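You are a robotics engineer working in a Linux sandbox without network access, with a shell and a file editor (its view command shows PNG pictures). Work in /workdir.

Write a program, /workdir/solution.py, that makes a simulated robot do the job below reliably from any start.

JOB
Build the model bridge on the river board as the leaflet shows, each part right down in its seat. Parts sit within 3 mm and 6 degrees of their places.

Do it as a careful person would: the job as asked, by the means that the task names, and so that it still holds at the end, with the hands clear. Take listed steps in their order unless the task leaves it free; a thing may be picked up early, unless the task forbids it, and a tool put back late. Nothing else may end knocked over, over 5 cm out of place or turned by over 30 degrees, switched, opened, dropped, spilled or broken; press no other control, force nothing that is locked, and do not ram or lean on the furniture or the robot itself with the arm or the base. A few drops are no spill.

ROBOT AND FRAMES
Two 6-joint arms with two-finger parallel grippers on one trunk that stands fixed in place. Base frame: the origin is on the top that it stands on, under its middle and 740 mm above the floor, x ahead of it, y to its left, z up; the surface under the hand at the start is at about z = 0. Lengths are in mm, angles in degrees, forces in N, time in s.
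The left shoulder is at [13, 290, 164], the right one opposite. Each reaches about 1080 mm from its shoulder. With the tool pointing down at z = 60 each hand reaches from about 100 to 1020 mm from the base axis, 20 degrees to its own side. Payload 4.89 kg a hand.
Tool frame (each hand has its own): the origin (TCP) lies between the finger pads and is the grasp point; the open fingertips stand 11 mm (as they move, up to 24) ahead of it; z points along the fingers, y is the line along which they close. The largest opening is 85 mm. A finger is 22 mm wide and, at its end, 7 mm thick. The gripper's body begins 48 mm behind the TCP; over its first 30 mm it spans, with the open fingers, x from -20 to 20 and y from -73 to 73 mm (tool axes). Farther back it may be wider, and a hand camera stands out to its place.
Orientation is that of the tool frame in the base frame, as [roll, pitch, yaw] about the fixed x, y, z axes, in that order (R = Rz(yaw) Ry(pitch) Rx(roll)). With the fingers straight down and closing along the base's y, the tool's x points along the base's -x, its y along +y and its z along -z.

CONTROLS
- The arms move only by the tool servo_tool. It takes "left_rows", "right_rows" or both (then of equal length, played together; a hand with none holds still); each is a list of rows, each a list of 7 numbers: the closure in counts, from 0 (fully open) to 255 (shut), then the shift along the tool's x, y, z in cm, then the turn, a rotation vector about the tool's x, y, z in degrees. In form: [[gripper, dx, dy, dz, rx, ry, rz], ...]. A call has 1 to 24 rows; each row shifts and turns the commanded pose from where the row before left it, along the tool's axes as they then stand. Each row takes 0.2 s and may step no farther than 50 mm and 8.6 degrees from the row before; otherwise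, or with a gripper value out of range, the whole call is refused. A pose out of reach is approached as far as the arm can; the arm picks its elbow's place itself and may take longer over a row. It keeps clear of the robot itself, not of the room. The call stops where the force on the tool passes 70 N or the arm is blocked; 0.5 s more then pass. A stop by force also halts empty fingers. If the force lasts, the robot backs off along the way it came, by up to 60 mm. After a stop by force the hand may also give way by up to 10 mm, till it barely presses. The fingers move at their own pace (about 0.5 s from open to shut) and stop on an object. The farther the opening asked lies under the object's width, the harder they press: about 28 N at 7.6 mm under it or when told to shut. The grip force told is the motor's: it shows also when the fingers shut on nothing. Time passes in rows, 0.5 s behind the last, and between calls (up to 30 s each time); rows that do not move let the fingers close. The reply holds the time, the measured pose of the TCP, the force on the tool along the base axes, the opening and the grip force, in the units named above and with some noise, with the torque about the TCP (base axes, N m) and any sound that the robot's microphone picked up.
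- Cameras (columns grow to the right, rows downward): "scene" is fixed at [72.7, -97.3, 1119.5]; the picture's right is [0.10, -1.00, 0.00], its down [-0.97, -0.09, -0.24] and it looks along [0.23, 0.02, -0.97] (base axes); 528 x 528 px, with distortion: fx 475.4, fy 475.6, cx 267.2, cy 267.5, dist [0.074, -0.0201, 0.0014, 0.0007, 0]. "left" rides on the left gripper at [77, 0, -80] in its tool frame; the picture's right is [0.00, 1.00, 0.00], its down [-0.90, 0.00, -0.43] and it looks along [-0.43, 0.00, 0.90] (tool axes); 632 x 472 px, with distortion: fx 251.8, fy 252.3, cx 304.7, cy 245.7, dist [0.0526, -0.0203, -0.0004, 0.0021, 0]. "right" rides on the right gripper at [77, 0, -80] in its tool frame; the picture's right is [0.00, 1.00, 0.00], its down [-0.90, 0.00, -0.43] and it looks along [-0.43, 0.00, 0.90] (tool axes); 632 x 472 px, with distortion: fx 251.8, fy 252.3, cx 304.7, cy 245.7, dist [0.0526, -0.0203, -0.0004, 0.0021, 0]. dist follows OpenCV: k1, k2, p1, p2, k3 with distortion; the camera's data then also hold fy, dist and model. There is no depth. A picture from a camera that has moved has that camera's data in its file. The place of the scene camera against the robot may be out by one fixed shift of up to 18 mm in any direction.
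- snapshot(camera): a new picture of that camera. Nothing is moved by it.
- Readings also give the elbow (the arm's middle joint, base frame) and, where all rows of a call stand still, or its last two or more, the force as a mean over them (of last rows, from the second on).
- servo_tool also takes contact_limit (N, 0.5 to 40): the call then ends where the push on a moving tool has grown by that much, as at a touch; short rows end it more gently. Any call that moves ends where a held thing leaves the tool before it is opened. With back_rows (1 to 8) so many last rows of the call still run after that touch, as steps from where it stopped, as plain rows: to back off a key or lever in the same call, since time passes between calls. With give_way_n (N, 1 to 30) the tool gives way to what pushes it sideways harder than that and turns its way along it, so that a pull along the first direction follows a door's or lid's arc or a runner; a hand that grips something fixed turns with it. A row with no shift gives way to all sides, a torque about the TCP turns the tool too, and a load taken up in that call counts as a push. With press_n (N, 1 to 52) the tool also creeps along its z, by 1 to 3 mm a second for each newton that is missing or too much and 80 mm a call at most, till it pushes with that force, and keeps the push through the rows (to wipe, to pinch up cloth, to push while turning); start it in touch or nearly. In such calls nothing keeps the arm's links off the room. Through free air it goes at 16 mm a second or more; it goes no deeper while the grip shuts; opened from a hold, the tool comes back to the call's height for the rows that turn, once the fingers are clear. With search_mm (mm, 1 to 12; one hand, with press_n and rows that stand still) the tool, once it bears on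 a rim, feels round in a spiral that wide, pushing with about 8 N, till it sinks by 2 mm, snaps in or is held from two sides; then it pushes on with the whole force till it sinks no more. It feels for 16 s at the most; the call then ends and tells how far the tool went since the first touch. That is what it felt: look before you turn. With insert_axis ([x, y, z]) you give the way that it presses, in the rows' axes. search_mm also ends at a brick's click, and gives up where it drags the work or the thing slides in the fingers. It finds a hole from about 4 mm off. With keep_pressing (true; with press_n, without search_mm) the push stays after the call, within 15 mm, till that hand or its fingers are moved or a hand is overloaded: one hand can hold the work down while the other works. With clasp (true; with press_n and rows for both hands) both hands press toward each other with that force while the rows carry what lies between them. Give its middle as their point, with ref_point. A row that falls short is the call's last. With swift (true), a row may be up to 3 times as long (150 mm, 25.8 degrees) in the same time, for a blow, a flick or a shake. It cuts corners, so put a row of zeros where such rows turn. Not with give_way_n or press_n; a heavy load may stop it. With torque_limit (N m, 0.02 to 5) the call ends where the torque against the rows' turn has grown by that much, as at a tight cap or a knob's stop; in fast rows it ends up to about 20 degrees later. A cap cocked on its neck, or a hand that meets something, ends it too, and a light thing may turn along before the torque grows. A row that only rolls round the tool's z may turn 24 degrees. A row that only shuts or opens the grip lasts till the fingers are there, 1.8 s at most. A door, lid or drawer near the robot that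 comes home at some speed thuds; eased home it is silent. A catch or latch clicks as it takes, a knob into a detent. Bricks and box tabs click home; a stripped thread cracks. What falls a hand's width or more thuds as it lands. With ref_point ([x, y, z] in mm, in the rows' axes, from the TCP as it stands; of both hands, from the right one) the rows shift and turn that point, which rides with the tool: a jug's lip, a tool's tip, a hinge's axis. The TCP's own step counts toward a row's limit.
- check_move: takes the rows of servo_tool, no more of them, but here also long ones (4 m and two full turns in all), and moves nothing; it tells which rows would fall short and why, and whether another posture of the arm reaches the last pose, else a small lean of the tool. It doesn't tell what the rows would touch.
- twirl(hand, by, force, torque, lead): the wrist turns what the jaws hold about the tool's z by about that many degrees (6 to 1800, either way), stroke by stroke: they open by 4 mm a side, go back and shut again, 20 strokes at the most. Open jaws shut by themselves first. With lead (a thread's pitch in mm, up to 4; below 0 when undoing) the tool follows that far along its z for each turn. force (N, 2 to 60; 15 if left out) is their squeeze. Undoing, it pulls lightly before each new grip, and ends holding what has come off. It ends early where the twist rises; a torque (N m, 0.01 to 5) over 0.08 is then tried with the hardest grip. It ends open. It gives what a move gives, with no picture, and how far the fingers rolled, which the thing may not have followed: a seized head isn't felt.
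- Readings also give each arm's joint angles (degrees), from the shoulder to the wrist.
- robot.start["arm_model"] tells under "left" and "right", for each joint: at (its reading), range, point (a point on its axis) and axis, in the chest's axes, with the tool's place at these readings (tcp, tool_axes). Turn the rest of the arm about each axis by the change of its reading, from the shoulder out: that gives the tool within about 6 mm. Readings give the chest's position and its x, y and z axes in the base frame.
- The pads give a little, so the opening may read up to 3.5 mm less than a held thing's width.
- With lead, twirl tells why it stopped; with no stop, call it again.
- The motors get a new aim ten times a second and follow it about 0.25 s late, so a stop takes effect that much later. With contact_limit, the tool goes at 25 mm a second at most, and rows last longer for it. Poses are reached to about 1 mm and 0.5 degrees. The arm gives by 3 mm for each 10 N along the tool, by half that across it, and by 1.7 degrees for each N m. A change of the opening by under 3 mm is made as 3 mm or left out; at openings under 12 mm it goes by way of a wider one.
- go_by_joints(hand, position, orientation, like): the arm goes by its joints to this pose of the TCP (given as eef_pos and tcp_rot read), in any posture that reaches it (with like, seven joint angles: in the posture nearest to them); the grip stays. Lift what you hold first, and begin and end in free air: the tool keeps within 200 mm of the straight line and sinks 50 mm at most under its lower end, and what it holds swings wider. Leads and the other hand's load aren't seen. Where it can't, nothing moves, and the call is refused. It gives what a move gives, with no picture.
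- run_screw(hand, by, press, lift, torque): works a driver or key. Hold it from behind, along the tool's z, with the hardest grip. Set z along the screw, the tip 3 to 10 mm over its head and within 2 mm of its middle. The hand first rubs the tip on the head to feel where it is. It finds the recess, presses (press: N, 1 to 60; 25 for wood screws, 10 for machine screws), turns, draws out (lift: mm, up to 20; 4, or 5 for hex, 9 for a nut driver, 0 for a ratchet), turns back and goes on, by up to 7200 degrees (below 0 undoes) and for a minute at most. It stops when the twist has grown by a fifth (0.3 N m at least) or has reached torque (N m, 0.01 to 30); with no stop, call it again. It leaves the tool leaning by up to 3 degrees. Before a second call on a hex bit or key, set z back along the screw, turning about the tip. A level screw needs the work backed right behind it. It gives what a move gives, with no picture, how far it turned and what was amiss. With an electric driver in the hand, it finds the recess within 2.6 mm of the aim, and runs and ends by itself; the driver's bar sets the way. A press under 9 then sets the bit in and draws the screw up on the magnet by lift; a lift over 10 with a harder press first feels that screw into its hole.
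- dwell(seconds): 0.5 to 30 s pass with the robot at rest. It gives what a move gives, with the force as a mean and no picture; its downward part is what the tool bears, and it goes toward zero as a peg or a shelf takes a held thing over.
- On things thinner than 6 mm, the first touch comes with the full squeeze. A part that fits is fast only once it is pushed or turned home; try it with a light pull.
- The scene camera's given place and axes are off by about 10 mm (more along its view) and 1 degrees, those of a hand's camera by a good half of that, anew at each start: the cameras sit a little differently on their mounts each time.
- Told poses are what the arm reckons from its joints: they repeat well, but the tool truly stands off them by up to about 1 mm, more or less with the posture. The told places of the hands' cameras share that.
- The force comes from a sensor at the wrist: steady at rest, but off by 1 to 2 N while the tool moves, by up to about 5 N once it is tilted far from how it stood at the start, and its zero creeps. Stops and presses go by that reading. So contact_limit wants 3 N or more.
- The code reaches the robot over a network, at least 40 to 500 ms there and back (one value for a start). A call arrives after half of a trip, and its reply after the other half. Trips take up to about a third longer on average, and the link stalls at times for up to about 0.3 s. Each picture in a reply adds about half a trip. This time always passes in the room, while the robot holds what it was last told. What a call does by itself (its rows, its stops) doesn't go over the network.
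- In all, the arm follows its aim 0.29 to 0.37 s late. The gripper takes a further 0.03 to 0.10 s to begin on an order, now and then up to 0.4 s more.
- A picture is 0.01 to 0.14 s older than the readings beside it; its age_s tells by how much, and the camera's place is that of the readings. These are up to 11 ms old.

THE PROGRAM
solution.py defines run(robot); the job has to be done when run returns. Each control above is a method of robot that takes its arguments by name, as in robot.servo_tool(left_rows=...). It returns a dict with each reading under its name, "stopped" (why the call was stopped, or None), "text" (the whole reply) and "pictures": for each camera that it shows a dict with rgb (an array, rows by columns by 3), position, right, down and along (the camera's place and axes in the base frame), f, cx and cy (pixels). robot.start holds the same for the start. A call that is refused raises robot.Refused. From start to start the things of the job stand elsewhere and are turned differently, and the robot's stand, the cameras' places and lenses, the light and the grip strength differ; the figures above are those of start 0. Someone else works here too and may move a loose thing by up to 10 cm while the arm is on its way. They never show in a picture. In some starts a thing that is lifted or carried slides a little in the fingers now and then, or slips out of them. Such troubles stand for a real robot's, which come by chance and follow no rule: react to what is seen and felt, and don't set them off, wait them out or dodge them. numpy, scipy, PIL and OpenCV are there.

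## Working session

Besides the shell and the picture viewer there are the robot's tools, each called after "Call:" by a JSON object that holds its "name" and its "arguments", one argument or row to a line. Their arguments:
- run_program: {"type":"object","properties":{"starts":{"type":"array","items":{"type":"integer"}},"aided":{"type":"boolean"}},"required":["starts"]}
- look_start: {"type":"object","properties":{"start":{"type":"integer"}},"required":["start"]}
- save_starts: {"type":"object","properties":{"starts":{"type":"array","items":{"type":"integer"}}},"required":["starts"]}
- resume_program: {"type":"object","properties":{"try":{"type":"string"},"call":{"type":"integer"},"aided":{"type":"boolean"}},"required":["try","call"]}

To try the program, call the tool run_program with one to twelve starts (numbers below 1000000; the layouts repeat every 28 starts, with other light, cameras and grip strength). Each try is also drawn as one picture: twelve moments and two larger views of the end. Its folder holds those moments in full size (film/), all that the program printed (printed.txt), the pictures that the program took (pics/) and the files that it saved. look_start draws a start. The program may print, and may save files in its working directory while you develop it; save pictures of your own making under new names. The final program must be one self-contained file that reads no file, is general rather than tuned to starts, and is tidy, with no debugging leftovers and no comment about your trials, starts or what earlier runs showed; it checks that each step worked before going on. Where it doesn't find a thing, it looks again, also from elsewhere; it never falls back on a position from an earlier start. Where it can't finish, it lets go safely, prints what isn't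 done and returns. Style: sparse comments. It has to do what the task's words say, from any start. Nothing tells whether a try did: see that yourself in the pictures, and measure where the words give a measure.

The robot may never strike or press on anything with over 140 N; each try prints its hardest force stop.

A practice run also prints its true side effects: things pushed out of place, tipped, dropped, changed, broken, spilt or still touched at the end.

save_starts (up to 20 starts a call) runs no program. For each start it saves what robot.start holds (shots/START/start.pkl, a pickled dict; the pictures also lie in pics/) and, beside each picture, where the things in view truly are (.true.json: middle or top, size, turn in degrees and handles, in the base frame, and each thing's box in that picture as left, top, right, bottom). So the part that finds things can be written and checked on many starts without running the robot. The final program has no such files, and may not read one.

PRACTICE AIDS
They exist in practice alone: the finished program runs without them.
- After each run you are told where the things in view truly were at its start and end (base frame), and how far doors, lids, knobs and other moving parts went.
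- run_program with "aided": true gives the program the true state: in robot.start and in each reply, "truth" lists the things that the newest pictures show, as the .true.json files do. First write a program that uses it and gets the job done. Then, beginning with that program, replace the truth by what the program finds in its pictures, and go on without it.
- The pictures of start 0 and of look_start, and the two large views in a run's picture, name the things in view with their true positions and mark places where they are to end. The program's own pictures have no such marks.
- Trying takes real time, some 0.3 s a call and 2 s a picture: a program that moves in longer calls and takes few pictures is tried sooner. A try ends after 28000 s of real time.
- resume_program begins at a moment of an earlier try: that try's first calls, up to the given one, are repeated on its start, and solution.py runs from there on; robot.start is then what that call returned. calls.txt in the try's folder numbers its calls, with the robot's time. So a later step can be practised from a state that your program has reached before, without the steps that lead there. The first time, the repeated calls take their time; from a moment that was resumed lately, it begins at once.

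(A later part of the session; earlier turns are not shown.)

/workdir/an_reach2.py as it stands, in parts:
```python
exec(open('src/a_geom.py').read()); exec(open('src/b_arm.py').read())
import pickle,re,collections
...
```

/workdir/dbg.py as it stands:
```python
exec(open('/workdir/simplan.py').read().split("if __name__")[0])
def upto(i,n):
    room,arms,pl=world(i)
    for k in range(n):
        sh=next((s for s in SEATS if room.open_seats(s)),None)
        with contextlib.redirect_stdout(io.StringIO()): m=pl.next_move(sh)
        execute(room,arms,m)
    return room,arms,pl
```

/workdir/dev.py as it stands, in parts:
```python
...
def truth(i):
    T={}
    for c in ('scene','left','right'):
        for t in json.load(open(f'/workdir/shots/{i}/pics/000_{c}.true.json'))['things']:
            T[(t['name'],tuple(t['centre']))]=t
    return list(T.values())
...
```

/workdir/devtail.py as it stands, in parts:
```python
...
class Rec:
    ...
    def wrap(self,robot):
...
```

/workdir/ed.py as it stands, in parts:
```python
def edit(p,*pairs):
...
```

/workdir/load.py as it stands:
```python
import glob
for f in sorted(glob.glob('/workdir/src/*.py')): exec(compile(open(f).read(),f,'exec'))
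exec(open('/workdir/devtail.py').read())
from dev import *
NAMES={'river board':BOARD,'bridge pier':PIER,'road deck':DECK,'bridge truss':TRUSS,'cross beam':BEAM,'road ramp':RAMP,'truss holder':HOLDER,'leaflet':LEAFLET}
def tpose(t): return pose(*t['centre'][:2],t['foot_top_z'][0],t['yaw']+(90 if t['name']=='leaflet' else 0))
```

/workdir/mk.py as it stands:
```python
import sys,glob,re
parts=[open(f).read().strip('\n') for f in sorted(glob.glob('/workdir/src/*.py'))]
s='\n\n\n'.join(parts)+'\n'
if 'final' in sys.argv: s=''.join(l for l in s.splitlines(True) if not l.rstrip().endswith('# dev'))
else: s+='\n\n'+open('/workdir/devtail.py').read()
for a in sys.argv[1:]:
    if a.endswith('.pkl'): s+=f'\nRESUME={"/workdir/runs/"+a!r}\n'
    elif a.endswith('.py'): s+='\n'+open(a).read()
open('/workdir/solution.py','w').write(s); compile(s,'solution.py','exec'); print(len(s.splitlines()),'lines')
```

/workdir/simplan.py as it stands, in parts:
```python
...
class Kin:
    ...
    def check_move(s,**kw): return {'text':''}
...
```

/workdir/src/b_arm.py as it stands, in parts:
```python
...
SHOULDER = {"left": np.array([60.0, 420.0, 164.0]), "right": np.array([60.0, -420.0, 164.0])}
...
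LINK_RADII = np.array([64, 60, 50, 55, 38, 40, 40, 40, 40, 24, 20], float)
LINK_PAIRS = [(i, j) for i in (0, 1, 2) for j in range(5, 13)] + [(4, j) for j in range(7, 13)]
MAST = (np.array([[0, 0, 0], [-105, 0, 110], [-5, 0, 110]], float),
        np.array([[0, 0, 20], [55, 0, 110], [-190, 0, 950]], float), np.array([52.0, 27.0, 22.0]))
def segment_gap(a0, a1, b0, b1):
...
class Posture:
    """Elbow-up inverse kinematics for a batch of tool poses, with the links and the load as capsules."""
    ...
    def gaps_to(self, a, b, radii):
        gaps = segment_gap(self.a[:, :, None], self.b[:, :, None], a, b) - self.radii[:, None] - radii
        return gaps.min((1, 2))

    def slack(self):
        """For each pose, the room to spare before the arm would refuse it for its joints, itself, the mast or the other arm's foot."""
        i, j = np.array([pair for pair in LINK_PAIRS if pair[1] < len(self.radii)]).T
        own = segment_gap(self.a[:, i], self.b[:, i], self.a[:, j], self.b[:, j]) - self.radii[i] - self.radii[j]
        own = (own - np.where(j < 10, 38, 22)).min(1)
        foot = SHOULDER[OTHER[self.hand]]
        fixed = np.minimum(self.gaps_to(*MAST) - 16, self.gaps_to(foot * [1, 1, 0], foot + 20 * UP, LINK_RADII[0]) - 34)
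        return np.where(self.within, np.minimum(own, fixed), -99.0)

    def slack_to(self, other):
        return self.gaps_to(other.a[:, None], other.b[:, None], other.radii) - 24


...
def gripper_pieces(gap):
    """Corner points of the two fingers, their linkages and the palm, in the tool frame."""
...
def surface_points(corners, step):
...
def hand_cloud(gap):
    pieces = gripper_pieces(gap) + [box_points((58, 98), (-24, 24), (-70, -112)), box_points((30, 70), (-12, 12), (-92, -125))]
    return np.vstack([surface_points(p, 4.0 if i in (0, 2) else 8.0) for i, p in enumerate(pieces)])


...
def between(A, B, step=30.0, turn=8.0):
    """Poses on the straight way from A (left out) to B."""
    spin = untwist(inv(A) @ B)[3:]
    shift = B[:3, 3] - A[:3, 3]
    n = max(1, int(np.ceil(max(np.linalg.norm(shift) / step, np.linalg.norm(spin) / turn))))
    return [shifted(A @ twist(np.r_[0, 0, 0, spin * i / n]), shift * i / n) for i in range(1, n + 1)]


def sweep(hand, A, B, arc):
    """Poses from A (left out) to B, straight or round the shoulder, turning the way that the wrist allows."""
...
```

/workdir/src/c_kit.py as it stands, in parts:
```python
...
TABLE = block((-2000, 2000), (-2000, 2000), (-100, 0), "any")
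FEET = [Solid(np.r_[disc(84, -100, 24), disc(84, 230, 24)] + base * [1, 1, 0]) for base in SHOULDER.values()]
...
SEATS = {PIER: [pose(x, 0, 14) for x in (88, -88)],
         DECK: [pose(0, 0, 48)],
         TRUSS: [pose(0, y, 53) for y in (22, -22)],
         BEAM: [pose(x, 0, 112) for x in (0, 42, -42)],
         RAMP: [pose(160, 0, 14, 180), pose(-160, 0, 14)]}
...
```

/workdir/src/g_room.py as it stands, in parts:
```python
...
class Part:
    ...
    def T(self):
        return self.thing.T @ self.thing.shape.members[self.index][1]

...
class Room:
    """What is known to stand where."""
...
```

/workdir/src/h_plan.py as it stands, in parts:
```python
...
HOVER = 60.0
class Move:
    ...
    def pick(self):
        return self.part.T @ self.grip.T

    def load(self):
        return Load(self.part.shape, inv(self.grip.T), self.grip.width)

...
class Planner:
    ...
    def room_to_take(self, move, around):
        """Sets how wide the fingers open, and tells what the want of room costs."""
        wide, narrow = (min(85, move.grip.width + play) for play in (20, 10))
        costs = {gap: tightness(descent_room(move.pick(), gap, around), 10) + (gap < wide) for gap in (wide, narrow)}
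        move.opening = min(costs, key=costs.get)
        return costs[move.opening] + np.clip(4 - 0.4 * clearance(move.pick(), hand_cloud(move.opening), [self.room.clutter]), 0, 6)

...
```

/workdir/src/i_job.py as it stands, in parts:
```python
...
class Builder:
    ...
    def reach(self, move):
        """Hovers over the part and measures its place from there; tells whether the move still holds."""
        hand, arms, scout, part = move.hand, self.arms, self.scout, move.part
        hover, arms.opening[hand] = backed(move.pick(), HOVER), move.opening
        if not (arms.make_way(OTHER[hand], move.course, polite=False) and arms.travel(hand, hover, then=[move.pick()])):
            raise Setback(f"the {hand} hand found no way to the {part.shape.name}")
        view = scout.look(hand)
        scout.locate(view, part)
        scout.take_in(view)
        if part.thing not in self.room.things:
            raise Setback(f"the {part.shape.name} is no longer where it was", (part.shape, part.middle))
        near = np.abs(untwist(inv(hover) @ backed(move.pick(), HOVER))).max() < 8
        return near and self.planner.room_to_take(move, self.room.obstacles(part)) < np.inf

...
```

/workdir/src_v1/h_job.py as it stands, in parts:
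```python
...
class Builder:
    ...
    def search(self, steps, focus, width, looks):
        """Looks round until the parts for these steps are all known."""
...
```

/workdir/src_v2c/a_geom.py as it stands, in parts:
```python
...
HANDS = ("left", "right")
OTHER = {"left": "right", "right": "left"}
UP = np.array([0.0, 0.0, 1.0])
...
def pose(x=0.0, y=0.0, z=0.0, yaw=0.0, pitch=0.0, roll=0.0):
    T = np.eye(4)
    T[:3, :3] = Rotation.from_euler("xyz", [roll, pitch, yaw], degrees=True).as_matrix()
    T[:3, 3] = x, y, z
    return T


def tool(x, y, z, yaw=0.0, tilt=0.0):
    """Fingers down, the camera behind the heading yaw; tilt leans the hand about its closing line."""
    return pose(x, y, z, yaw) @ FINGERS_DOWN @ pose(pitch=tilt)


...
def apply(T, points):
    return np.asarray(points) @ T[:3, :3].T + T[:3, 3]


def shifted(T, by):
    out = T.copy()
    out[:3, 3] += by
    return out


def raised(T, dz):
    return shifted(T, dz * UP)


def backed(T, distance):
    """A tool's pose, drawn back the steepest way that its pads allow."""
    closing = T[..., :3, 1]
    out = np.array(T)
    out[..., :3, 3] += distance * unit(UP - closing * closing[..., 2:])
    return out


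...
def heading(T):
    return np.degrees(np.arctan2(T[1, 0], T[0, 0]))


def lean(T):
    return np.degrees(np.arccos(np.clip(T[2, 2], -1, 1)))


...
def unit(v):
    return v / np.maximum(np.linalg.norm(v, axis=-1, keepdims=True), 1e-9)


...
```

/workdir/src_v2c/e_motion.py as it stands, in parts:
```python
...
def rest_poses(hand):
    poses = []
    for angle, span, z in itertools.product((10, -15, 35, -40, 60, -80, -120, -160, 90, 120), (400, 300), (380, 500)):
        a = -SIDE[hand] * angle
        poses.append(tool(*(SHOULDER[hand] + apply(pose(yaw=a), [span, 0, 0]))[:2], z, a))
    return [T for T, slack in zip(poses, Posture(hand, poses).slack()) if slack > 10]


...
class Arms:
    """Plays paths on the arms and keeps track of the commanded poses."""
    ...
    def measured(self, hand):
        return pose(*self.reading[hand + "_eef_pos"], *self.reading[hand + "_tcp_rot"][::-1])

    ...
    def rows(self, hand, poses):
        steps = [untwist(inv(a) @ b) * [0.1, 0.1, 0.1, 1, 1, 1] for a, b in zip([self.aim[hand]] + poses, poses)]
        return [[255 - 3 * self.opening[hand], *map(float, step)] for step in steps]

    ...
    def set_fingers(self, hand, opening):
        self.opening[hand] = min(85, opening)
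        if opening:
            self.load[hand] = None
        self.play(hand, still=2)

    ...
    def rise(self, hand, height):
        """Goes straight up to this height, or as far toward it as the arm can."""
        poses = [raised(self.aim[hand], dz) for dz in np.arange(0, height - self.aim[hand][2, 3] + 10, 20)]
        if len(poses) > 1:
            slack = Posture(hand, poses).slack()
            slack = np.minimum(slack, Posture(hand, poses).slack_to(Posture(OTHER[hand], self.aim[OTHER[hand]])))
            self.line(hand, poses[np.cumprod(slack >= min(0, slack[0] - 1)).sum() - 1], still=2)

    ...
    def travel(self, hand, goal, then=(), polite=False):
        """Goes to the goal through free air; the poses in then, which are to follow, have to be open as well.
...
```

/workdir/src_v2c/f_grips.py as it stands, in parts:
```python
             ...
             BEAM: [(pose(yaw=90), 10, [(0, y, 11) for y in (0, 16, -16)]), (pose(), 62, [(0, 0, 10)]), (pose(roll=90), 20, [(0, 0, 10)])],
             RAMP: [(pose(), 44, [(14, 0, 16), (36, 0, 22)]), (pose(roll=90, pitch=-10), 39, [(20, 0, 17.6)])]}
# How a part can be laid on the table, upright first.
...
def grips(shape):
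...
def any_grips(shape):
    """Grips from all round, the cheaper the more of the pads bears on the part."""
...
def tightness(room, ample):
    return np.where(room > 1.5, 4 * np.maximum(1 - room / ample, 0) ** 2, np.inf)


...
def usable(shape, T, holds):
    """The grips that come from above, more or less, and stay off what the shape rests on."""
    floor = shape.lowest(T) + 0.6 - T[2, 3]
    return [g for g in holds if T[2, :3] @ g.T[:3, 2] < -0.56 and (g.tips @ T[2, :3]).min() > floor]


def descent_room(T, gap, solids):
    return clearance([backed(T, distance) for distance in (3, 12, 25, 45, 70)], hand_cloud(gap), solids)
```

Call:
{"name": "run_program", "arguments": {
  "starts": [1],
  "aided": true
}}

```text
start 1: the program ran to its end; ended at 117 s after 336 calls; force stops 0; side effects: none; picture: runs/021_start1/film.png
truly, at the start (base frame, mm): river board middle [192.0, 110.0, 10.0], turned -91.0 degrees; bridge pier middle [301.0, 169.0, 23.0], turned -13.0 degrees; road ramp middle [353.0, -344.0, 24.0], turned 146.0 degrees; bridge pier middle [77.0, 217.0, 23.0], turned 141.0 degrees; road ramp middle [176.0, -337.0, 24.0], turned -48.0 degrees; road deck middle [316.0, 452.0, 7.0], turned 3.0 degrees; bridge truss middle [294.0, -36.0, 48.0], turned -80.0 degrees; bridge truss middle [337.0, -29.0, 48.0], turned -80.0 degrees; cross beam middle [272.0, -248.0, 10.0], turned 88.0 degrees; cross beam middle [79.0, -79.0, 10.0], turned -118.0 degrees; cross beam middle [457.0, -226.0, 10.0], turned 173.0 degrees; leaflet middle [502.0, 117.0, 133.0], turned -87.0 degrees; truss holder middle [315.0, -33.0, 13.0], turned -80.0 degrees
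truly, at the end (base frame, mm): river board middle [192.0, 110.0, 10.0], turned -91.0 degrees; bridge pier middle [301.0, 169.0, 23.0], turned -13.0 degrees; road ramp middle [353.0, -344.0, 24.0], turned 146.0 degrees; bridge pier middle [77.0, 217.0, 23.0], turned 141.0 degrees; road ramp middle [176.0, -337.0, 24.0], turned -48.0 degrees; road deck middle [316.0, 452.0, 7.0], turned 3.0 degrees; bridge truss middle [294.0, -36.0, 48.0], turned -80.0 degrees; bridge truss middle [337.0, -29.0, 48.0], turned -80.0 degrees; cross beam middle [272.0, -248.0, 10.0], turned 88.0 degrees; cross beam middle [79.0, -79.0, 10.0], turned -118.0 degrees; cross beam middle [457.0, -226.0, 10.0], turned 173.0 degrees; truss holder middle [315.0, -33.0, 13.0], turned -80.0 degrees; leaflet middle [502.0, 117.0, 133.0], turned -87.0 degrees
True True
True True
left hand would fall short: row 6, 7, 8, 9, 10, 11, 12, 13, 14, 15, 16, 17, 18, 19, 20, 21, 22 (row 6: the arm would meet the other arm; short by 26.0 mm and 0.0 degrees; no clear posture reaches the last pose from here)
left hand would fall short: row 10, 11, 12, 13, 14, 15, 16, 17, 18, 19, 20, 21, 22, 23 (row 10: the arm would meet the other arm; short by 11.0 mm and 0.0 degrees; no clear posture reaches the last pose from here)
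left hand would fall short: row 17, 18, 19, 20, 21, 22 (row 17: the arm would meet the robot's body; short by 5.0 mm and 0.0 degrees; no clear posture reaches the last pose from here)
```

```bash
cd /workdir && python mk.py && export OMP_NUM_THREADS=1 OPENBLAS_NUM_THREADS=1 && cat > t1.py <<'E'
exec(open('rp.py').read())
import re,collections
D=pickle.load(open('runs/021_start1/foot.pkl','rb')); rows=collections.defaultdict(list)
for hand,foot,op,path,To,t in D:
    m=re.search(r'\(row (\d+): (.*?); short by ([\d.]+) mm',t)
    if not m: rows[hand,op,'none'].append(0); continue
    k=int(m.group(1))-1
    if k<6: rows[hand,op,'early '+m.group(2)].append(0); continue
    s=min(float(m.group(3)),10); T=shifted(path[k],s*unit((path[k-1]-path[k])[:3,3]))
    P=Posture(hand,T); base=SHOULDER[foot]
    g=segment_gap(P.a[0],P.b[0],base*[1,1,0],base+20*UP)-LINK_RADII-64; g[:3]=99 
    def rmin(o):
        pts=apply(T,hand_cloud(o)); r=np.linalg.norm((pts-base)[:,:2],axis=1); return r.min(),pts[r.argmin(),2]
    b=np.degrees(np.arctan2(*(T[:2,3]-base[:2])[::-1]))
    Q=Posture(OTHER[hand],To)
    rows[hand,op,m.group(2)].append((g.min(),g.argmin(),*rmin(op),rmin(85)[0],T[2,3],b,np.linalg.norm(T[:2,3]-base[:2]),P.slack()[0],P.slack_to(Q)[0],float(m.group(3))))
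np.set_printoptions(precision=0,suppress=True,linewidth=200)
for k,v in rows.items():
    print(k,len(v))
    if v[0]!=0:
        v=np.array(v)
        for j in np.unique(v[:,1]):
            w=v[v[:,1]==j]; print('   cap',int(j),len(w),'gap',np.percentile(w[:,0],[0,25,50,75,100]),'r(op)',np.percentile(w[:,2],[0,25,50,75,100]),'r85',np.percentile(w[:,4],[0,25,50,75,100]),'slack',np.percentile(w[:,8],[0,50,100]),'to',np.percentile(w[:,9],[0,50,100]))
E
python t1.py
```

```text
2206 lines
('left', 64, 'early the arm would meet the other arm') 76
('left', 64, 'the arm would meet the other arm') 32
   cap 0 9 gap [99. 99. 99. 99. 99.] r(op) [158. 160. 170. 181. 189.] r85 [158. 161. 172. 181. 188.] slack [37. 40. 45.] to [-14.   4.  13.]
   cap 9 17 gap [42. 54. 74. 82. 96.] r(op) [ 95. 124. 140. 148. 163.] r85 [100. 117. 138. 144. 158.] slack [ 8. 37. 46.] to [-20.  11.  19.]
   cap 10 6 gap [33. 54. 80. 83. 95.] r(op) [ 85. 116. 134. 136. 149.] r85 [ 85. 116. 134. 136. 149.] slack [-1. 43. 45.] to [-3. 11. 19.]
('left', 64, "the arm would meet the robot's body") 2
   cap 9 2 gap [36. 39. 42. 45. 47.] r(op) [ 97.  98.  98.  99. 100.] r85 [ 94.  96.  99. 101. 103.] slack [ 2.  8. 13.] to [12. 16. 19.]
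('left', 26, 'early the arm would meet the other arm') 35
('left', 26, 'the arm would meet the other arm') 14
   cap 0 4 gap [99. 99. 99. 99. 99.] r(op) [178. 187. 194. 198. 199.] r85 [185. 196. 199. 200. 201.] slack [37. 39. 41.] to [-23.   0.   5.]
   cap 8 1 gap [89. 89. 89. 89. 89.] r(op) [153. 153. 153. 153. 153.] r85 [153. 153. 153. 153. 153.] slack [27. 27. 27.] to [5. 5. 5.]
   cap 9 8 gap [45. 60. 74. 80. 91.] r(op) [121. 134. 148. 151. 161.] r85 [112. 123. 138. 146. 154.] slack [11. 40. 46.] to [-3.  5. 17.]
   cap 10 1 gap [53. 53. 53. 53. 53.] r(op) [106. 106. 106. 106. 106.] r85 [106. 106. 106. 106. 106.] slack [19. 19. 19.] to [2. 2. 2.]
('left', 26, "the arm would meet the robot's body") 1
   cap 9 1 gap [35. 35. 35. 35. 35.] r(op) [95. 95. 95. 95. 95.] r85 [87. 87. 87. 87. 87.] slack [1. 1. 1.] to [10. 10. 10.]
('right', 64, "the arm would meet the robot's body") 109
   cap 5 73 gap [31. 34. 34. 37. 75.] r(op) [ 88. 113. 129. 141. 176.] r85 [ 88. 111. 126. 140. 176.] slack [-7. -4.  3.] to [242. 331. 405.]
   cap 9 16 gap [26. 42. 51. 61. 80.] r(op) [ 85.  97. 103. 126. 149.] r85 [ 81.  96. 105. 123. 145.] slack [-99.  -6.  19.] to [264. 356. 385.]
   cap 10 20 gap [11. 17. 29. 48. 70.] r(op) [ 66.  74.  83.  97. 121.] r85 [ 66.  74.  83.  97. 121.] slack [-29.  -9.  16.] to [285. 335. 404.]
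('right', 64, 'joint 6 at its end (1 is at the shoulder)') 1
   cap 5 1 gap [53. 53. 53. 53. 53.] r(op) [131. 131. 131. 131. 131.] r85 [129. 129. 129. 129. 129.] slack [-99. -99. -99.] to [385. 385. 385.]
('right', 26, "the arm would meet the robot's body") 47
   cap 5 24 gap [32. 33. 34. 37. 78.] r(op) [ 89. 103. 121. 137. 171.] r85 [ 91. 103. 118. 131. 171.] slack [-6. -4.  7.] to [247. 338. 405.]
   cap 9 10 gap [30. 39. 47. 60. 80.] r(op) [ 99. 102. 108. 125. 158.] r85 [ 88.  96. 106. 118. 144.] slack [-99.  -5.  21.] to [291. 334. 386.]
   cap 10 13 gap [11. 29. 32. 38. 62.] r(op) [ 71.  82.  90.  95. 111.] r85 [ 71.  82.  90.  95. 111.] slack [-20.  -6.  13.] to [322. 371. 392.]
('right', 26, 'joint 6 at its end (1 is at the shoulder)') 3
   cap 5 1 gap [62. 62. 62. 62. 62.] r(op) [152. 152. 152. 152. 152.] r85 [144. 144. 144. 144. 144.] slack [-99. -99. -99.] to [270. 270. 270.]
   cap 9 2 gap [61. 62. 64. 66. 67.] r(op) [138. 140. 142. 144. 146.] r85 [126. 127. 128. 129. 130.] slack [-99. -99. -99.] to [304. 321. 338.]
```

```bash
cd /workdir && cat > tr_foot.py <<'E'
import re
def run(robot):
    room=Room(); room.obstacles=lambda but=None:[TABLE]
    arms=Arms(robot,room); rng=np.random.default_rng(1); out=[]
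    for h in HANDS: arms.rise(h,380)
    def probe(hand,foot,n,op,ask=None):
        arms.set_fingers(hand,op); k=0
        if ask: arms.opening[hand]=ask
        while k<n:
            b=rng.uniform(0,60)*(1 if foot=='right' else -1); z=rng.uniform(20,50); yaw=rng.uniform(-180,180); tilt=rng.choice([0,10,-10,20,-20,30,-30,40,-40])
            d=apply(pose(yaw=b),[1,0,0]); base=SHOULDER[foot]*[1,1,0]
            A=tool(*(base+240*d)[:2],z,yaw,tilt); B=tool(*(base+80*d)[:2],z,yaw,tilt)
            if Posture(hand,[A,raised(A,100)]).slack().min()<15: continue
            mid=sweep(hand,arms.aim[hand],raised(A,100),False)
            if Posture(hand,mid).slack().min()<10: continue
            path=[mid[i] for i in np.unique(np.linspace(0,len(mid)-1,5).astype(int))]+[A]+between(A,B,10)
            t=robot.check_move(**{hand+'_rows':arms.rows(hand,path)})['text']; k+=1
            out.append((hand,foot,(op,ask),path,arms.measured(OTHER[hand]),t))
    print(arms.travel('right',tool(-220,-520,420,-160)), arms.travel('left',tool(330,-250,300,-60)))
    probe('left','right',160,64); probe('left','right',70,26); probe('left','right',40,26,85); probe('left','right',40,85,26)
    pickle.dump(out,open('foot.pkl','wb'))
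E
python mk.py tr_foot.py
```

```text
2228 lines
```

Call:
{"name": "run_program", "arguments": {
  "starts": [1],
  "aided": true
}}

```text
start 1: the program ran to its end; ended at 108 s after 332 calls; force stops 0; side effects: none; picture: runs/022_start1/film.png
truly, at the start (base frame, mm): river board middle [192.0, 110.0, 10.0], turned -91.0 degrees; bridge pier middle [301.0, 169.0, 23.0], turned -13.0 degrees; road ramp middle [353.0, -344.0, 24.0], turned 146.0 degrees; bridge pier middle [77.0, 217.0, 23.0], turned 141.0 degrees; road ramp middle [176.0, -337.0, 24.0], turned -48.0 degrees; road deck middle [316.0, 452.0, 7.0], turned 3.0 degrees; bridge truss middle [294.0, -36.0, 48.0], turned -80.0 degrees; bridge truss middle [337.0, -29.0, 48.0], turned -80.0 degrees; cross beam middle [272.0, -248.0, 10.0], turned 88.0 degrees; cross beam middle [79.0, -79.0, 10.0], turned -118.0 degrees; cross beam middle [457.0, -226.0, 10.0], turned 173.0 degrees; leaflet middle [502.0, 117.0, 133.0], turned -87.0 degrees; truss holder middle [315.0, -33.0, 13.0], turned -80.0 degrees
truly, at the end (base frame, mm): river board middle [192.0, 110.0, 10.0], turned -91.0 degrees; bridge pier middle [301.0, 169.0, 23.0], turned -13.0 degrees; road ramp middle [353.0, -344.0, 24.0], turned 146.0 degrees; road ramp middle [176.0, -337.0, 24.0], turned -48.0 degrees; road deck middle [316.0, 452.0, 7.0], turned 3.0 degrees; bridge truss middle [294.0, -36.0, 48.0], turned -80.0 degrees; bridge truss middle [337.0, -29.0, 48.0], turned -80.0 degrees; cross beam middle [272.0, -248.0, 10.0], turned 88.0 degrees; cross beam middle [79.0, -79.0, 10.0], turned -118.0 degrees; cross beam middle [457.0, -226.0, 10.0], turned 173.0 degrees; truss holder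 middle [315.0, -33.0, 13.0], turned -80.0 degrees
False True
```

```bash
cd /workdir && python mk.py && export OMP_NUM_THREADS=1 OPENBLAS_NUM_THREADS=1 && sed -i 's/021_start1/022_start1/; s/\*rmin(op),/*rmin(op[0]),/' t1.py && python t1.py
```

```text
2206 lines
('left', (64, None), 'early the arm would meet the other arm') 94
('left', (64, None), 'the arm would meet the other arm') 66
   cap 0 25 gap [99. 99. 99. 99. 99.] r(op) [155. 162. 170. 180. 201.] r85 [155. 162. 168. 183. 201.] slack [32. 41. 46.] to [-27.   2.  20.]
   cap 9 33 gap [34. 57. 73. 88. 99.] r(op) [ 87. 123. 140. 158. 168.] r85 [ 91. 120. 136. 155. 163.] slack [ 0. 39. 46.] to [-19.   8.  24.]
   cap 10 8 gap [22. 43. 77. 87. 97.] r(op) [ 81. 107. 130. 141. 151.] r85 [ 81. 107. 130. 141. 151.] slack [-12.  33.  45.] to [-19.  10.  16.]
('left', (26, None), 'early the arm would meet the other arm') 42
('left', (26, None), 'the arm would meet the other arm') 28
   cap 0 6 gap [99. 99. 99. 99. 99.] r(op) [168. 170. 175. 181. 189.] r85 [164. 168. 169. 179. 189.] slack [37. 41. 45.] to [-19.   4.  10.]
   cap 8 2 gap [94. 94. 94. 95. 95.] r(op) [158. 158. 158. 158. 158.] r85 [158. 158. 158. 158. 158.] slack [38. 42. 46.] to [-5. -2.  2.]
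   cap 9 15 gap [43. 53. 76. 85. 99.] r(op) [106. 132. 153. 161. 174.] r85 [102. 118. 136. 149. 163.] slack [ 9. 39. 46.] to [-15.   4.  17.]
   cap 10 5 gap [23. 46. 63. 70. 96.] r(op) [ 88.  96. 113. 120. 152.] r85 [ 88.  96. 113. 120. 152.] slack [-11.  29.  46.] to [-7. -4.  9.]
('left', (26, 85), 'the arm would meet the other arm') 20
   cap 0 11 gap [99. 99. 99. 99. 99.] r(op) [149. 165. 177. 189. 210.] r85 [149. 165. 177. 185. 200.] slack [37. 42. 46.] to [-12.   2.  12.]
   cap 9 5 gap [55. 74. 74. 97. 97.] r(op) [131. 154. 154. 172. 175.] r85 [119. 136. 137. 155. 157.] slack [21. 40. 46.] to [-9. -6.  4.]
   cap 10 4 gap [46. 52. 63. 77. 92.] r(op) [ 99. 110. 120. 131. 147.] r85 [ 99. 110. 120. 131. 147.] slack [12. 29. 44.] to [-3.  7. 11.]
('left', (26, 85), 'early the arm would meet the other arm') 20
('left', (85, 26), 'early the arm would meet the other arm') 23
('left', (85, 26), 'the arm would meet the other arm') 17
   cap 0 6 gap [99. 99. 99. 99. 99.] r(op) [160. 168. 172. 181. 217.] r85 [160. 168. 172. 181. 217.] slack [39. 45. 46.] to [-5.  5. 13.]
   cap 6 1 gap [83. 83. 83. 83. 83.] r(op) [148. 148. 148. 148. 148.] r85 [148. 148. 148. 148. 148.] slack [17. 17. 17.] to [6. 6. 6.]
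   cap 9 7 gap [53. 70. 77. 87. 93.] r(op) [118. 131. 140. 145. 152.] r85 [118. 131. 140. 145. 152.] slack [19. 40. 46.] to [-7.  4. 10.]
   cap 10 3 gap [26. 36. 45. 60. 76.] r(op) [ 84.  95. 105. 115. 125.] r85 [ 84.  95. 105. 115. 125.] slack [-8. 11. 42.] to [-21.  -7.   1.]
```

```bash
cd /workdir && export OMP_NUM_THREADS=1 OPENBLAS_NUM_THREADS=1 && cat > t2.py <<'E'
exec(open('rp.py').read())
r=rest_poses('right'); P=Posture('right',r)
for T,p,s in zip(r,P.pan,P.slack()): print(T[:3,3].round(),round(p),round(s))
E
python t2.py
```

```text
[ 454. -489.  380.] -30 46
[ 454. -489.  500.] -30 46
[ 355. -472.  380.] -37 46
[ 355. -472.  500.] -37 46
[ 446. -316.  380.] -5 46
[ 446. -316.  500.] -5 46
[ 350. -342.  380.] -12 46
[ 350. -342.  500.] -12 46
[ 388. -649.  380.] -55 46
[ 388. -649.  500.] -55 46
[ 306. -592.  380.] -62 46
[ 306. -592.  500.] -62 46
[ 366. -163.  380.] 20 46
[ 366. -163.  500.] 20 46
[ 290. -227.  380.] 13 46
[ 290. -227.  500.] 13 46
[ 260. -766.  380.] -80 46
[ 260. -766.  500.] -80 46
[ 210. -680.  380.] -87 46
[ 210. -680.  500.] -87 46
[129. -26. 380.] 60 46
[129. -26. 500.] 60 46
[ 112. -125.  380.] 53 46
[ 112. -125.  500.] 53 46
[ -90. -160.  380.] 93 46
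[ -90. -160.  500.] 93 46
[-316. -283.  380.] 140 46
[-316. -283.  500.] 140 46
[-222. -317.  380.] 133 46
[-222. -317.  500.] 133 46
[  60. -820.  380.] -110 46
[  60. -820.  500.] -110 46
[  60. -720.  380.] -117 46
[  60. -720.  500.] -117 46
[-140. -766.  380.] -140 46
[-140. -766.  500.] -140 46
[ -90. -680.  380.] -147 46
[ -90. -680.  500.] -147 46
```

```bash
cd /workdir && python - <<'E'
s=open('tr_foot.py').read()
s=s.replace("print(arms.travel('right',tool(-220,-520,420,-160)), arms","print(arms.travel('right',arms.rests['right'][35]), arms").replace("b=rng.uniform(0,60)","b=rng.uniform(25,70)")
open('tr_foot.py','w').write(s)
E
python mk.py tr_foot.py
```

```text
2228 lines
```

Call:
{"name": "run_program", "arguments": {
  "starts": [1],
  "aided": true
}}

```text
start 1: the program ran to its end; ended at 104 s after 320 calls; force stops 0; side effects: none; picture: runs/023_start1/film.png
truly, at the start (base frame, mm): river board middle [192.0, 110.0, 10.0], turned -91.0 degrees; bridge pier middle [301.0, 169.0, 23.0], turned -13.0 degrees; road ramp middle [353.0, -344.0, 24.0], turned 146.0 degrees; bridge pier middle [77.0, 217.0, 23.0], turned 141.0 degrees; road ramp middle [176.0, -337.0, 24.0], turned -48.0 degrees; road deck middle [316.0, 452.0, 7.0], turned 3.0 degrees; bridge truss middle [294.0, -36.0, 48.0], turned -80.0 degrees; bridge truss middle [337.0, -29.0, 48.0], turned -80.0 degrees; cross beam middle [272.0, -248.0, 10.0], turned 88.0 degrees; cross beam middle [79.0, -79.0, 10.0], turned -118.0 degrees; cross beam middle [457.0, -226.0, 10.0], turned 173.0 degrees; leaflet middle [502.0, 117.0, 133.0], turned -87.0 degrees; truss holder middle [315.0, -33.0, 13.0], turned -80.0 degrees
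truly, at the end (base frame, mm): river board middle [192.0, 110.0, 10.0], turned -91.0 degrees; bridge pier middle [301.0, 169.0, 23.0], turned -13.0 degrees; road ramp middle [353.0, -344.0, 24.0], turned 146.0 degrees; road ramp middle [176.0, -337.0, 24.0], turned -48.0 degrees; road deck middle [316.0, 452.0, 7.0], turned 3.0 degrees; bridge truss middle [294.0, -36.0, 48.0], turned -80.0 degrees; bridge truss middle [337.0, -29.0, 48.0], turned -80.0 degrees; cross beam middle [272.0, -248.0, 10.0], turned 88.0 degrees; cross beam middle [79.0, -79.0, 10.0], turned -118.0 degrees; cross beam middle [457.0, -226.0, 10.0], turned 173.0 degrees; truss holder middle [315.0, -33.0, 13.0], turned -80.0 degrees
True True
```

```bash
cd /workdir && python mk.py && export OMP_NUM_THREADS=1 OPENBLAS_NUM_THREADS=1 && sed -i 's/022_start1/023_start1/' t1.py && python t1.py
```

```text
2206 lines
('left', (64, None), 'the arm would meet the other arm') 57
   cap 6 1 gap [3. 3. 3. 3. 3.] r(op) [88. 88. 88. 88. 88.] r85 [88. 88. 88. 88. 88.] slack [-31. -31. -31.] to [-21. -21. -21.]
   cap 7 16 gap [ 6. 14. 20. 44. 59.] r(op) [ 79.  85. 100. 107. 130.] r85 [ 79.  85. 100. 106. 130.] slack [-28. -14.  17.] to [-18. -13.   2.]
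   cap 8 12 gap [17. 24. 26. 31. 35.] r(op) [85. 90. 93. 95. 98.] r85 [85. 90. 93. 95. 98.] slack [-17.  -8.   1.] to [-7.  2. 11.]
   cap 9 5 gap [29. 29. 34. 36. 69.] r(op) [ 92.  95.  97. 102. 129.] r85 [ 86.  91.  95.  96. 122.] slack [-99.  -5.  19.] to [-18. -15.   5.]
   cap 10 23 gap [ 5.  8. 10. 14. 18.] r(op) [59. 65. 68. 71. 73.] r85 [59. 65. 68. 71. 73.] slack [-29. -24. -16.] to [-19. -14.  -6.]
('left', (64, None), "the arm would meet the robot's body") 103
   cap 7 3 gap [17. 22. 26. 31. 36.] r(op) [78. 85. 93. 96. 99.] r85 [78. 85. 93. 93. 93.] slack [-99. -17.  -8.] to [-7.  2. 12.]
   cap 8 4 gap [26. 26. 28. 30. 33.] r(op) [ 87.  89.  92.  96. 100.] r85 [81. 87. 92. 96. 98.] slack [-8. -6. -1.] to [2. 2. 5.]
   cap 9 88 gap [19. 27. 33. 36. 50.] r(op) [ 82.  93.  98. 102. 106.] r85 [ 82.  90.  94.  97. 105.] slack [-99.  -1.  16.] to [-5.  9. 26.]
   cap 10 8 gap [11. 17. 25. 35. 53.] r(op) [ 69.  76.  81.  90. 102.] r85 [ 69.  76.  81.  90. 102.] slack [-23.  -9.  19.] to [-13.   1.  29.]
('left', (26, None), "the arm would meet the robot's body") 57
   cap 6 1 gap [37. 37. 37. 37. 37.] r(op) [108. 108. 108. 108. 108.] r85 [99. 99. 99. 99. 99.] slack [3. 3. 3.] to [13. 13. 13.]
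   cap 8 1 gap [23. 23. 23. 23. 23.] r(op) [89. 89. 89. 89. 89.] r85 [78. 78. 78. 78. 78.] slack [-11. -11. -11.] to [-1. -1. -1.]
   cap 9 54 gap [11. 17. 22. 28. 58.] r(op) [ 84.  93.  96. 101. 116.] r85 [ 73.  79.  84.  91. 108.] slack [-99. -12.  24.] to [-13.  -2.  34.]
   cap 10 1 gap [28. 28. 28. 28. 28.] r(op) [79. 79. 79. 79. 79.] r85 [79. 79. 79. 79. 79.] slack [-6. -6. -6.] to [4. 4. 4.]
('left', (26, None), 'the arm would meet the other arm') 13
   cap 7 3 gap [12. 16. 19. 19. 20.] r(op) [ 86.  88.  90.  98. 106.] r85 [ 86.  87.  88.  97. 106.] slack [-22. -15. -14.] to [-12.  -5.  -4.]
   cap 8 1 gap [19. 19. 19. 19. 19.] r(op) [85. 85. 85. 85. 85.] r85 [83. 83. 83. 83. 83.] slack [-15. -15. -15.] to [-5. -5. -5.]
   cap 9 3 gap [17. 23. 30. 39. 49.] r(op) [ 88.  98. 108. 114. 120.] r85 [ 74.  82.  90.  97. 104.] slack [-17.  -4.  15.] to [-17. -13.  -9.]
   cap 10 6 gap [ 6.  8. 10. 12. 14.] r(op) [60. 62. 64. 68. 76.] r85 [60. 62. 64. 68. 76.] slack [-28. -24. -20.] to [-18. -14. -10.]
('left', (26, 85), 'the arm would meet the other arm') 16
   cap 7 1 gap [57. 57. 57. 57. 57.] r(op) [136. 136. 136. 136. 136.] r85 [136. 136. 136. 136. 136.] slack [21. 21. 21.] to [8. 8. 8.]
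   cap 8 3 gap [25. 25. 26. 30. 35.] r(op) [ 89.  90.  92.  96. 101.] r85 [ 89.  90.  92.  96. 101.] slack [-9. -8.  1.] to [ 1.  2. 11.]
   cap 9 1 gap [22. 22. 22. 22. 22.] r(op) [90. 90. 90. 90. 90.] r85 [89. 89. 89. 89. 89.] slack [-12. -12. -12.] to [-2. -2. -2.]
   cap 10 11 gap [ 9. 12. 14. 16. 19.] r(op) [65. 67. 72. 77. 78.] r85 [65. 67. 72. 77. 78.] slack [-25. -20. -15.] to [-15. -11.  -7.]
('left', (26, 85), "the arm would meet the robot's body") 24
   cap 6 1 gap [19. 19. 19. 19. 19.] r(op) [94. 94. 94. 94. 94.] r85 [94. 94. 94. 94. 94.] slack [-15. -15. -15.] to [-5. -5. -5.]
   cap 9 20 gap [10. 22. 24. 27. 42.] r(op) [ 81.  95. 100. 102. 105.] r85 [ 73.  82.  87.  91. 101.] slack [-24. -10.   8.] to [-14.   0.  18.]
   cap 10 3 gap [31. 37. 42. 42. 42.] r(op) [84. 90. 95. 96. 97.] r85 [84. 90. 95. 96. 97.] slack [-3.  8.  8.] to [-4. 18. 18.]
('left', (85, 26), "the arm would meet the robot's body") 28
   cap 9 27 gap [23. 34. 40. 43. 48.] r(op) [ 88.  96. 101. 104. 107.] r85 [ 88.  96. 101. 104. 107.] slack [-99.   6.  14.] to [-1. 16. 24.]
   cap 10 1 gap [21. 21. 21. 21. 21.] r(op) [75. 75. 75. 75. 75.] r85 [75. 75. 75. 75. 75.] slack [-13. -13. -13.] to [-3. -3. -3.]
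('left', (85, 26), 'the arm would meet the other arm') 12
   cap 7 1 gap [2. 2. 2. 2. 2.] r(op) [83. 83. 83. 83. 83.] r85 [83. 83. 83. 83. 83.] slack [-32. -32. -32.] to [-22. -22. -22.]
   cap 8 4 gap [19. 21. 23. 25. 25.] r(op) [88. 88. 89. 89. 91.] r85 [88. 88. 89. 89. 91.] slack [-15. -11.  -9.] to [-5. -1.  1.]
   cap 9 2 gap [30. 30. 31. 31. 31.] r(op) [93. 93. 94. 94. 95.] r85 [93. 93. 94. 94. 95.] slack [-4. -3. -3.] to [6. 7. 7.]
   cap 10 5 gap [ 6.  8. 11. 13. 14.] r(op) [60. 60. 67. 76. 78.] r85 [60. 60. 67. 76. 78.] slack [-28. -23. -20.] to [-18. -13. -10.]
```

```bash
cd /workdir && export OMP_NUM_THREADS=1 OPENBLAS_NUM_THREADS=1 && cat > t2.py <<'E'
exec(open('rp.py').read())
import re
D=pickle.load(open('runs/023_start1/foot.pkl','rb')); S=[]; base=SHOULDER['right']*[1,1,0]
for hand,foot,op,path,To,t in D:
    m=re.search(r'\(row (\d+): (.*?); short by ([\d.]+) mm',t); k=int(m.group(1))-1
    if k<6 or 'body' not in m.group(2): continue
    s=min(float(m.group(3)),10); T=shifted(path[k],s*unit((path[k-1]-path[k])[:3,3]))
    S.append((op[0],T,float(m.group(3))))
print(len(S),np.percentile([s[2] for s in S],[0,25,50,75,90,100]))
cl={o:np.vstack([surface_points(p,4.0) for p in gripper_pieces(o)]) for o in (26,64,85)}
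pts=[apply(T,cl[o])-base for o,T,_ in S]
def sd(p,R,z1,cx=0,cy=0):
    a=np.hypot(p[:,0]-cx,p[:,1]-cy)-R; b=p[:,2]-z1
    return (np.hypot(np.maximum(a,0),np.maximum(b,0))+np.minimum(np.maximum(a,b),0)).min()
best=[]
for R in range(40,100,6):
    for z1 in range(40,140,8):
        d=np.array([sd(p,R,z1) for p in pts]); best.append((np.median(np.abs(d-np.median(d))),R,z1,np.percentile(d,[0,5,25,50,75,95,100]).round(1)))
for b in sorted(best,key=lambda b:b[0])[:5]: print(b)
R,z1=sorted(best,key=lambda b:b[0])[0][1:3]
d=np.array([sd(p,R,z1) for p in pts]); B=np.array([np.degrees(np.arctan2(*(T[:2,3]-base[:2])[::-1])) for _,T,_ in S])
for lo in range(25,70,9): print(lo,np.percentile(d[(B>=lo)&(B<lo+9)],[10,50,90]).round(1))
for o in (26,64,85): print(o,np.percentile(d[[s[0]==o for s in S]],[10,50,90]).round(1))
al=np.vstack(pts); r=np.hypot(al[:,0],al[:,1])
print([(z,round(r[(al[:,2]>=z)&(al[:,2]<z+12)].min())) for z in range(0,170,12)])
E
python t2.py
```

```text
212 [ 4.  6.  9. 11. 12. 13.]
(np.float64(3.326027387074915), 82, 72, array([-0.1,  6.9, 13.5, 18.3, 21.4, 26.4, 53.9]))
(np.float64(3.336230834913728), 46, 64, array([35.9, 42.9, 49.6, 54.8, 57.5, 62.8, 90.5]))
(np.float64(3.369098386888524), 40, 64, array([41.9, 48.9, 55.3, 60.6, 63.4, 68.5, 96.1]))
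(np.float64(3.378462635867125), 88, 72, array([-6.1,  0.9,  8.1, 12.7, 15.5, 20.6, 48.2]))
(np.float64(3.4254489930145624), 52, 64, array([29.9, 36.9, 43.9, 48.9, 51.8, 57. , 84.8]))
25 [ 9.5 17.9 23. ]
34 [ 8.  17.2 26.5]
43 [ 8.1 16.7 21.5]
52 [ 8.2 18.8 23.4]
61 [ 9.9 19.3 25.2]
26 [ 9.3 18.4 24.5]
64 [ 7.8 18.2 22.9]
85 [13.  20.6 26.3]
[(0, 87), (12, 82), (24, 88), (36, 90), (48, 90), (60, 86), (72, 86), (84, 86), (96, 86), (108, 90), (120, 90), (132, 90), (144, 90), (156, 89), (168, 88)]
```

```bash
cd /workdir && export OMP_NUM_THREADS=1 OPENBLAS_NUM_THREADS=1 && cat > t2.py <<'E'
exec(open('rp.py').read())
import re
D=pickle.load(open('runs/023_start1/foot.pkl','rb')); S=[]; base=SHOULDER['right']*[1,1,0]
cl={o:np.vstack([surface_points(p,4.0) for p in gripper_pieces(o)]) for o in (26,64,85)}
def rm(T,o):
    p=apply(T,cl[o])-base; r=np.hypot(p[:,0],p[:,1]); i=r.argmin(); return r[i],p[i,2],cl[o][i]
for hand,foot,op,path,To,t in D:
    m=re.search(r'\(row (\d+): (.*?); short by ([\d.]+) mm',t); k=int(m.group(1))-1
    if k<6 or 'body' not in m.group(2): continue
    s=float(m.group(3)); T=shifted(path[k],s*unit((path[k-1]-path[k])[:3,3])); r,z,c=rm(T,op[0])
    S.append((op[0],rm(path[k-1],op[0])[0],rm(path[k],op[0])[0],s,r,z,*c,Posture('left',T).slack()[0]))
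S=np.array(S); np.set_printoptions(precision=0,suppress=True,linewidth=200)
print('pass',np.percentile(S[:,1],[0,5,25,50,75,95]),'fail',np.percentile(S[:,2],[5,25,50,75,95,99,100]))
for name,sel in (('tips',S[:,8]>-16),('link',(S[:,8]<=-16)&(S[:,8]>-40)),('knuckle',(S[:,8]<=-40)&(S[:,8]>-62)),('palm',S[:,8]<=-62)):
    for z0,z1 in ((0,40),(40,70),(70,100),(100,200)):
        w=S[sel&(S[:,5]>=z0)&(S[:,5]<z1)]
        if len(w): print(name,z0,z1,len(w),np.percentile(w[:,4],[0,25,50,75,100]))
E
python t2.py
```

```text
pass [ 82.  89.  94. 100. 104. 109.] fail [ 79.  85.  90.  95.  99. 108. 110.]
tips 0 40 54 [ 84.  91.  97. 101. 104.]
tips 40 70 5 [ 91. 102. 103. 103. 104.]
link 40 70 1 [95. 95. 95. 95. 95.]
link 70 100 1 [100. 100. 100. 100. 100.]
knuckle 40 70 18 [ 87. 101. 103. 107. 116.]
knuckle 70 100 113 [ 86.  94.  99. 103. 106.]
knuckle 100 200 6 [ 91.  94.  98.  99. 100.]
palm 70 100 4 [ 91.  98. 101. 102. 105.]
palm 100 200 10 [ 89.  94.  96. 106. 119.]
```

```bash
cd /workdir && export OMP_NUM_THREADS=1 OPENBLAS_NUM_THREADS=1 && cat > t2.py <<'E'
exec(open('dbg.py').read())
base=SHOULDER['right']
for i in range(28):
    for t in truth(i):
        sh=NAMES.get(t['name'])
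        if sh in SEATS:
            T=tpose(t)
            for h in HANDS:
                r=np.linalg.norm((apply(T,sh.middle)-SHOULDER[h])[:2])
                if r<200:
                    out=[]
                    for hand in HANDS:
                      for holds in (grips(sh),any_grips(sh)):
                        holds=usable(sh,T,holds); tools=T@np.array([g.T for g in holds]); P=Posture(hand,tools)
                        ii,jj=np.array([p for p in LINK_PAIRS if p[1]<11 and p!=(0,9)]).T
                        own=(segment_gap(P.a[:,ii],P.b[:,ii],P.a[:,jj],P.b[:,jj])-LINK_RADII[ii]-LINK_RADII[jj]-np.where(jj<10,38,22)).min(1)
                        f=SHOULDER[OTHER[hand]]; g=(segment_gap(P.a,P.b,f*[1,1,0],f+20*UP)-LINK_RADII-64-26); g[:,9]=99
                        ok=P.within&(own>0)&(g.min(1)>0)&(P.gaps_to(*MAST)>16)
                        rs=[(np.linalg.norm((apply(A,hand_cloud(g.width+10))-SHOULDER[h])[:,:2],axis=1).min(),180-lean(A)) for A,g,o in zip(tools,holds,ok) if o]
                        out.append('%s %3.0f/%2.0f'%(hand[0],*max(rs,default=(0,0))))
                    print(i,sh.name,h,'r %.0f'%r,'rel %.0f'%wrap(heading(T)-np.degrees(np.arctan2(*(T[:2,3]-SHOULDER[h][:2])[::-1]))),out)
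E
python t2.py
```

```text
0 ramp right r 196 rel -33 ['l 203/20', 'l 215/45', 'r 198/40', 'r 215/45']
1 ramp right r 143 rel -84 ['l  99/20', 'l 102/15', 'r   0/ 0', 'r   0/ 0']
2 ramp right r 137 rel 76 ['l 111/30', 'l 121/30', 'r 115/40', 'r 122/45']
3 pier left r 158 rel -5 ['l 146/20', 'l 161/45', 'r 146/20', 'r 159/30']
3 pier left r 192 rel -102 ['l 175/20', 'l 204/45', 'r 175/20', 'r 204/45']
4 deck left r 172 rel -20 ['l 189/20', 'l 238/30', 'r 189/20', 'r 238/30']
5 deck left r 158 rel -39 ['l 161/20', 'l 207/30', 'r 161/20', 'r 207/30']
6 deck left r 173 rel 153 ['l 185/20', 'l 233/30', 'r 185/20', 'r 233/30']
7 pier left r 168 rel 59 ['l 145/20', 'l 172/45', 'r 145/20', 'r 170/30']
7 ramp right r 151 rel -123 ['l 108/40', 'l 117/45', 'r 108/40', 'r 117/45']
7 deck left r 182 rel -14 ['l 204/20', 'l 253/30', 'r 204/20', 'r 253/30']
8 ramp right r 197 rel -48 ['l 192/20', 'l 203/45', 'r 191/40', 'r 203/45']
10 beam right r 180 rel 95 ['l 166/20', 'l 197/45', 'r 166/20', 'r 197/45']
11 ramp right r 170 rel 150 ['l 130/20', 'l 144/45', 'r 130/20', 'r 144/45']
14 pier left r 147 rel -87 ['l 133/20', 'l 162/45', 'r 133/20', 'r 161/30']
14 ramp right r 135 rel 41 ['l 138/20', 'l 151/45', 'r 138/20', 'r 151/45']
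15 pier left r 162 rel -27 ['l 135/20', 'l 150/45', 'r 135/20', 'r 150/45']
15 ramp right r 190 rel -11 ['l 212/20', 'l 225/45', 'r 212/20', 'r 225/45']
16 pier left r 160 rel -97 ['l 145/20', 'l 174/45', 'r 145/20', 'r 174/45']
17 ramp right r 166 rel -83 ['l 132/40', 'l 144/45', 'r   0/ 0', 'r 144/45']
17 ramp right r 160 rel 89 ['l 117/40', 'l 128/45', 'r   0/ 0', 'r 128/45']
19 pier left r 183 rel 117 ['l 161/20', 'l 188/45', 'r 161/20', 'r 188/45']
19 deck left r 167 rel 168 ['l 190/20', 'l 239/30', 'r 190/20', 'r 224/15']
21 pier left r 147 rel -10 ['l 132/40', 'l 148/45', 'r 133/20', 'r 148/45']
22 pier left r 135 rel 114 ['l 113/30', 'l 142/45', 'r 114/20', 'r 142/45']
22 ramp right r 143 rel -0 ['l 170/20', 'l 183/45', 'r 170/20', 'r 183/45']
23 ramp right r 163 rel -7 ['l 187/20', 'l 201/45', 'r 187/20', 'r 201/45']
24 ramp right r 190 rel 144 ['l 148/20', 'l 162/45', 'r 146/40', 'r 162/45']
24 ramp right r 175 rel 22 ['l 190/20', 'l 203/45', 'r 190/20', 'r 203/45']
24 deck left r 178 rel 13 ['l 201/20', 'l 250/30', 'r 201/20', 'r 239/15']
25 ramp right r 127 rel -26 ['l 142/20', 'l 155/45', 'r 142/20', 'r 155/45']
25 pier left r 183 rel -135 ['l 156/30', 'l 179/45', 'r 156/30', 'r 179/45']
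27 ramp right r 157 rel -95 ['l  99/20', 'l 103/45', 'r   0/ 0', 'r   0/ 0']
```

```bash
cd /workdir && export OMP_NUM_THREADS=1 OPENBLAS_NUM_THREADS=1 && cat > e1.py <<'E'
from ed import edit
edit('src/f_grips.py',('[(14, 0, 16), (36, 0, 22)]','[(14, 0, 16), (36, 0, 22), (-14, 0, 11), (-40, 0, 7)]'))
edit('src/b_arm.py',
 (('''        own = (own - np.where(j < 10''','''        return np.where(self.within'''),'''        own = (own - np.where((j < 10) & (j - i < 9), 38, 22)).min(1)
        foot = SHOULDER[OTHER[self.hand]]
        fixed = np.minimum(self.gaps_to(*MAST) - 16, self.gaps_to(foot * [1, 1, 0], foot + 20 * UP, LINK_RADII[0]) - 24)
'''))
edit('src/h_plan.py',
 ('''        costs = {gap: tightness(descent_room(move.pick(), gap, around), 10) + (gap < wide) for gap in (wide, narrow)}
''','''        costs = {gap: tightness(descent_room(move.pick(), gap, around), 10) + (gap < wide)
                 + 3 * tightness(descent_room(move.pick(), gap, FEET) - 12, 20) for gap in (wide, narrow)}
'''))
edit('src/i_job.py',
 ('''        hover, arms.opening[hand] = backed(move.pick(), HOVER), move.opening
''','''        hover = backed(move.pick(), HOVER)
        arms.set_fingers(hand, move.opening)
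'''))
E
python e1.py && python mk.py && sed -i 's/for i in range(28)/for i in (1,2,7,17,27)/' t2.py && python t2.py && python simplan.py 1 2 7 17 22 27
```

```text
2208 lines
1 ramp right r 143 rel -84 ['l  99/20', 'l 102/15', 'r   0/ 0', 'r   0/ 0']
2 ramp right r 137 rel 76 ['l 111/30', 'l 121/30', 'r 115/40', 'r 122/45']
7 pier left r 168 rel 59 ['l 145/20', 'l 172/45', 'r 145/20', 'r 170/30']
7 ramp right r 151 rel -123 ['l 108/40', 'l 151/30', 'r 108/40', 'r 151/30']
7 deck left r 182 rel -14 ['l 204/20', 'l 253/30', 'r 204/20', 'r 253/30']
17 ramp right r 166 rel -83 ['l 132/40', 'l 144/45', 'r   0/ 0', 'r 144/45']
17 ramp right r 160 rel 89 ['l 117/40', 'l 128/45', 'r   0/ 0', 'r 128/45']
27 ramp right r 157 rel -95 ['l  99/20', 'l 123/30', 'r   0/ 0', 'r 132/45']
1  pL1 pR2 dL2 tL1 tL1 bR2 bR2 bL5 rR2 rL15>[ 200. -200.]l0 rR2 DONE 7s rows 686 drawn 0
2  pL1 pL2 dL2 tL1 tL2 bR2 bR2 bR2 rR2 rL10>[ 320. -120.]l0 rL2 DONE 6s rows 523 drawn 0
7  pL1 pR2 dR3 tL2 tL2 bR2 bR2 bR3 rR2 rL12 DONE 4s rows 549 drawn 1
17  pL1 pL2 dL2 tL1 tL2 bR2 bR2 bR2 rL5 rL13 DONE 8s rows 488 drawn 0
22  pL1 pR4 dL2 tL1 tL2 bR2 bL2 bR2 rR2 rL5 DONE 4s rows 533 drawn 0
27  pL1 pL2 dL2 tL2 tL2 bR2 bL2 bR2 rR2 rL9>[160.  80.]l0 rL1 DONE 5s rows 656 drawn 0
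```

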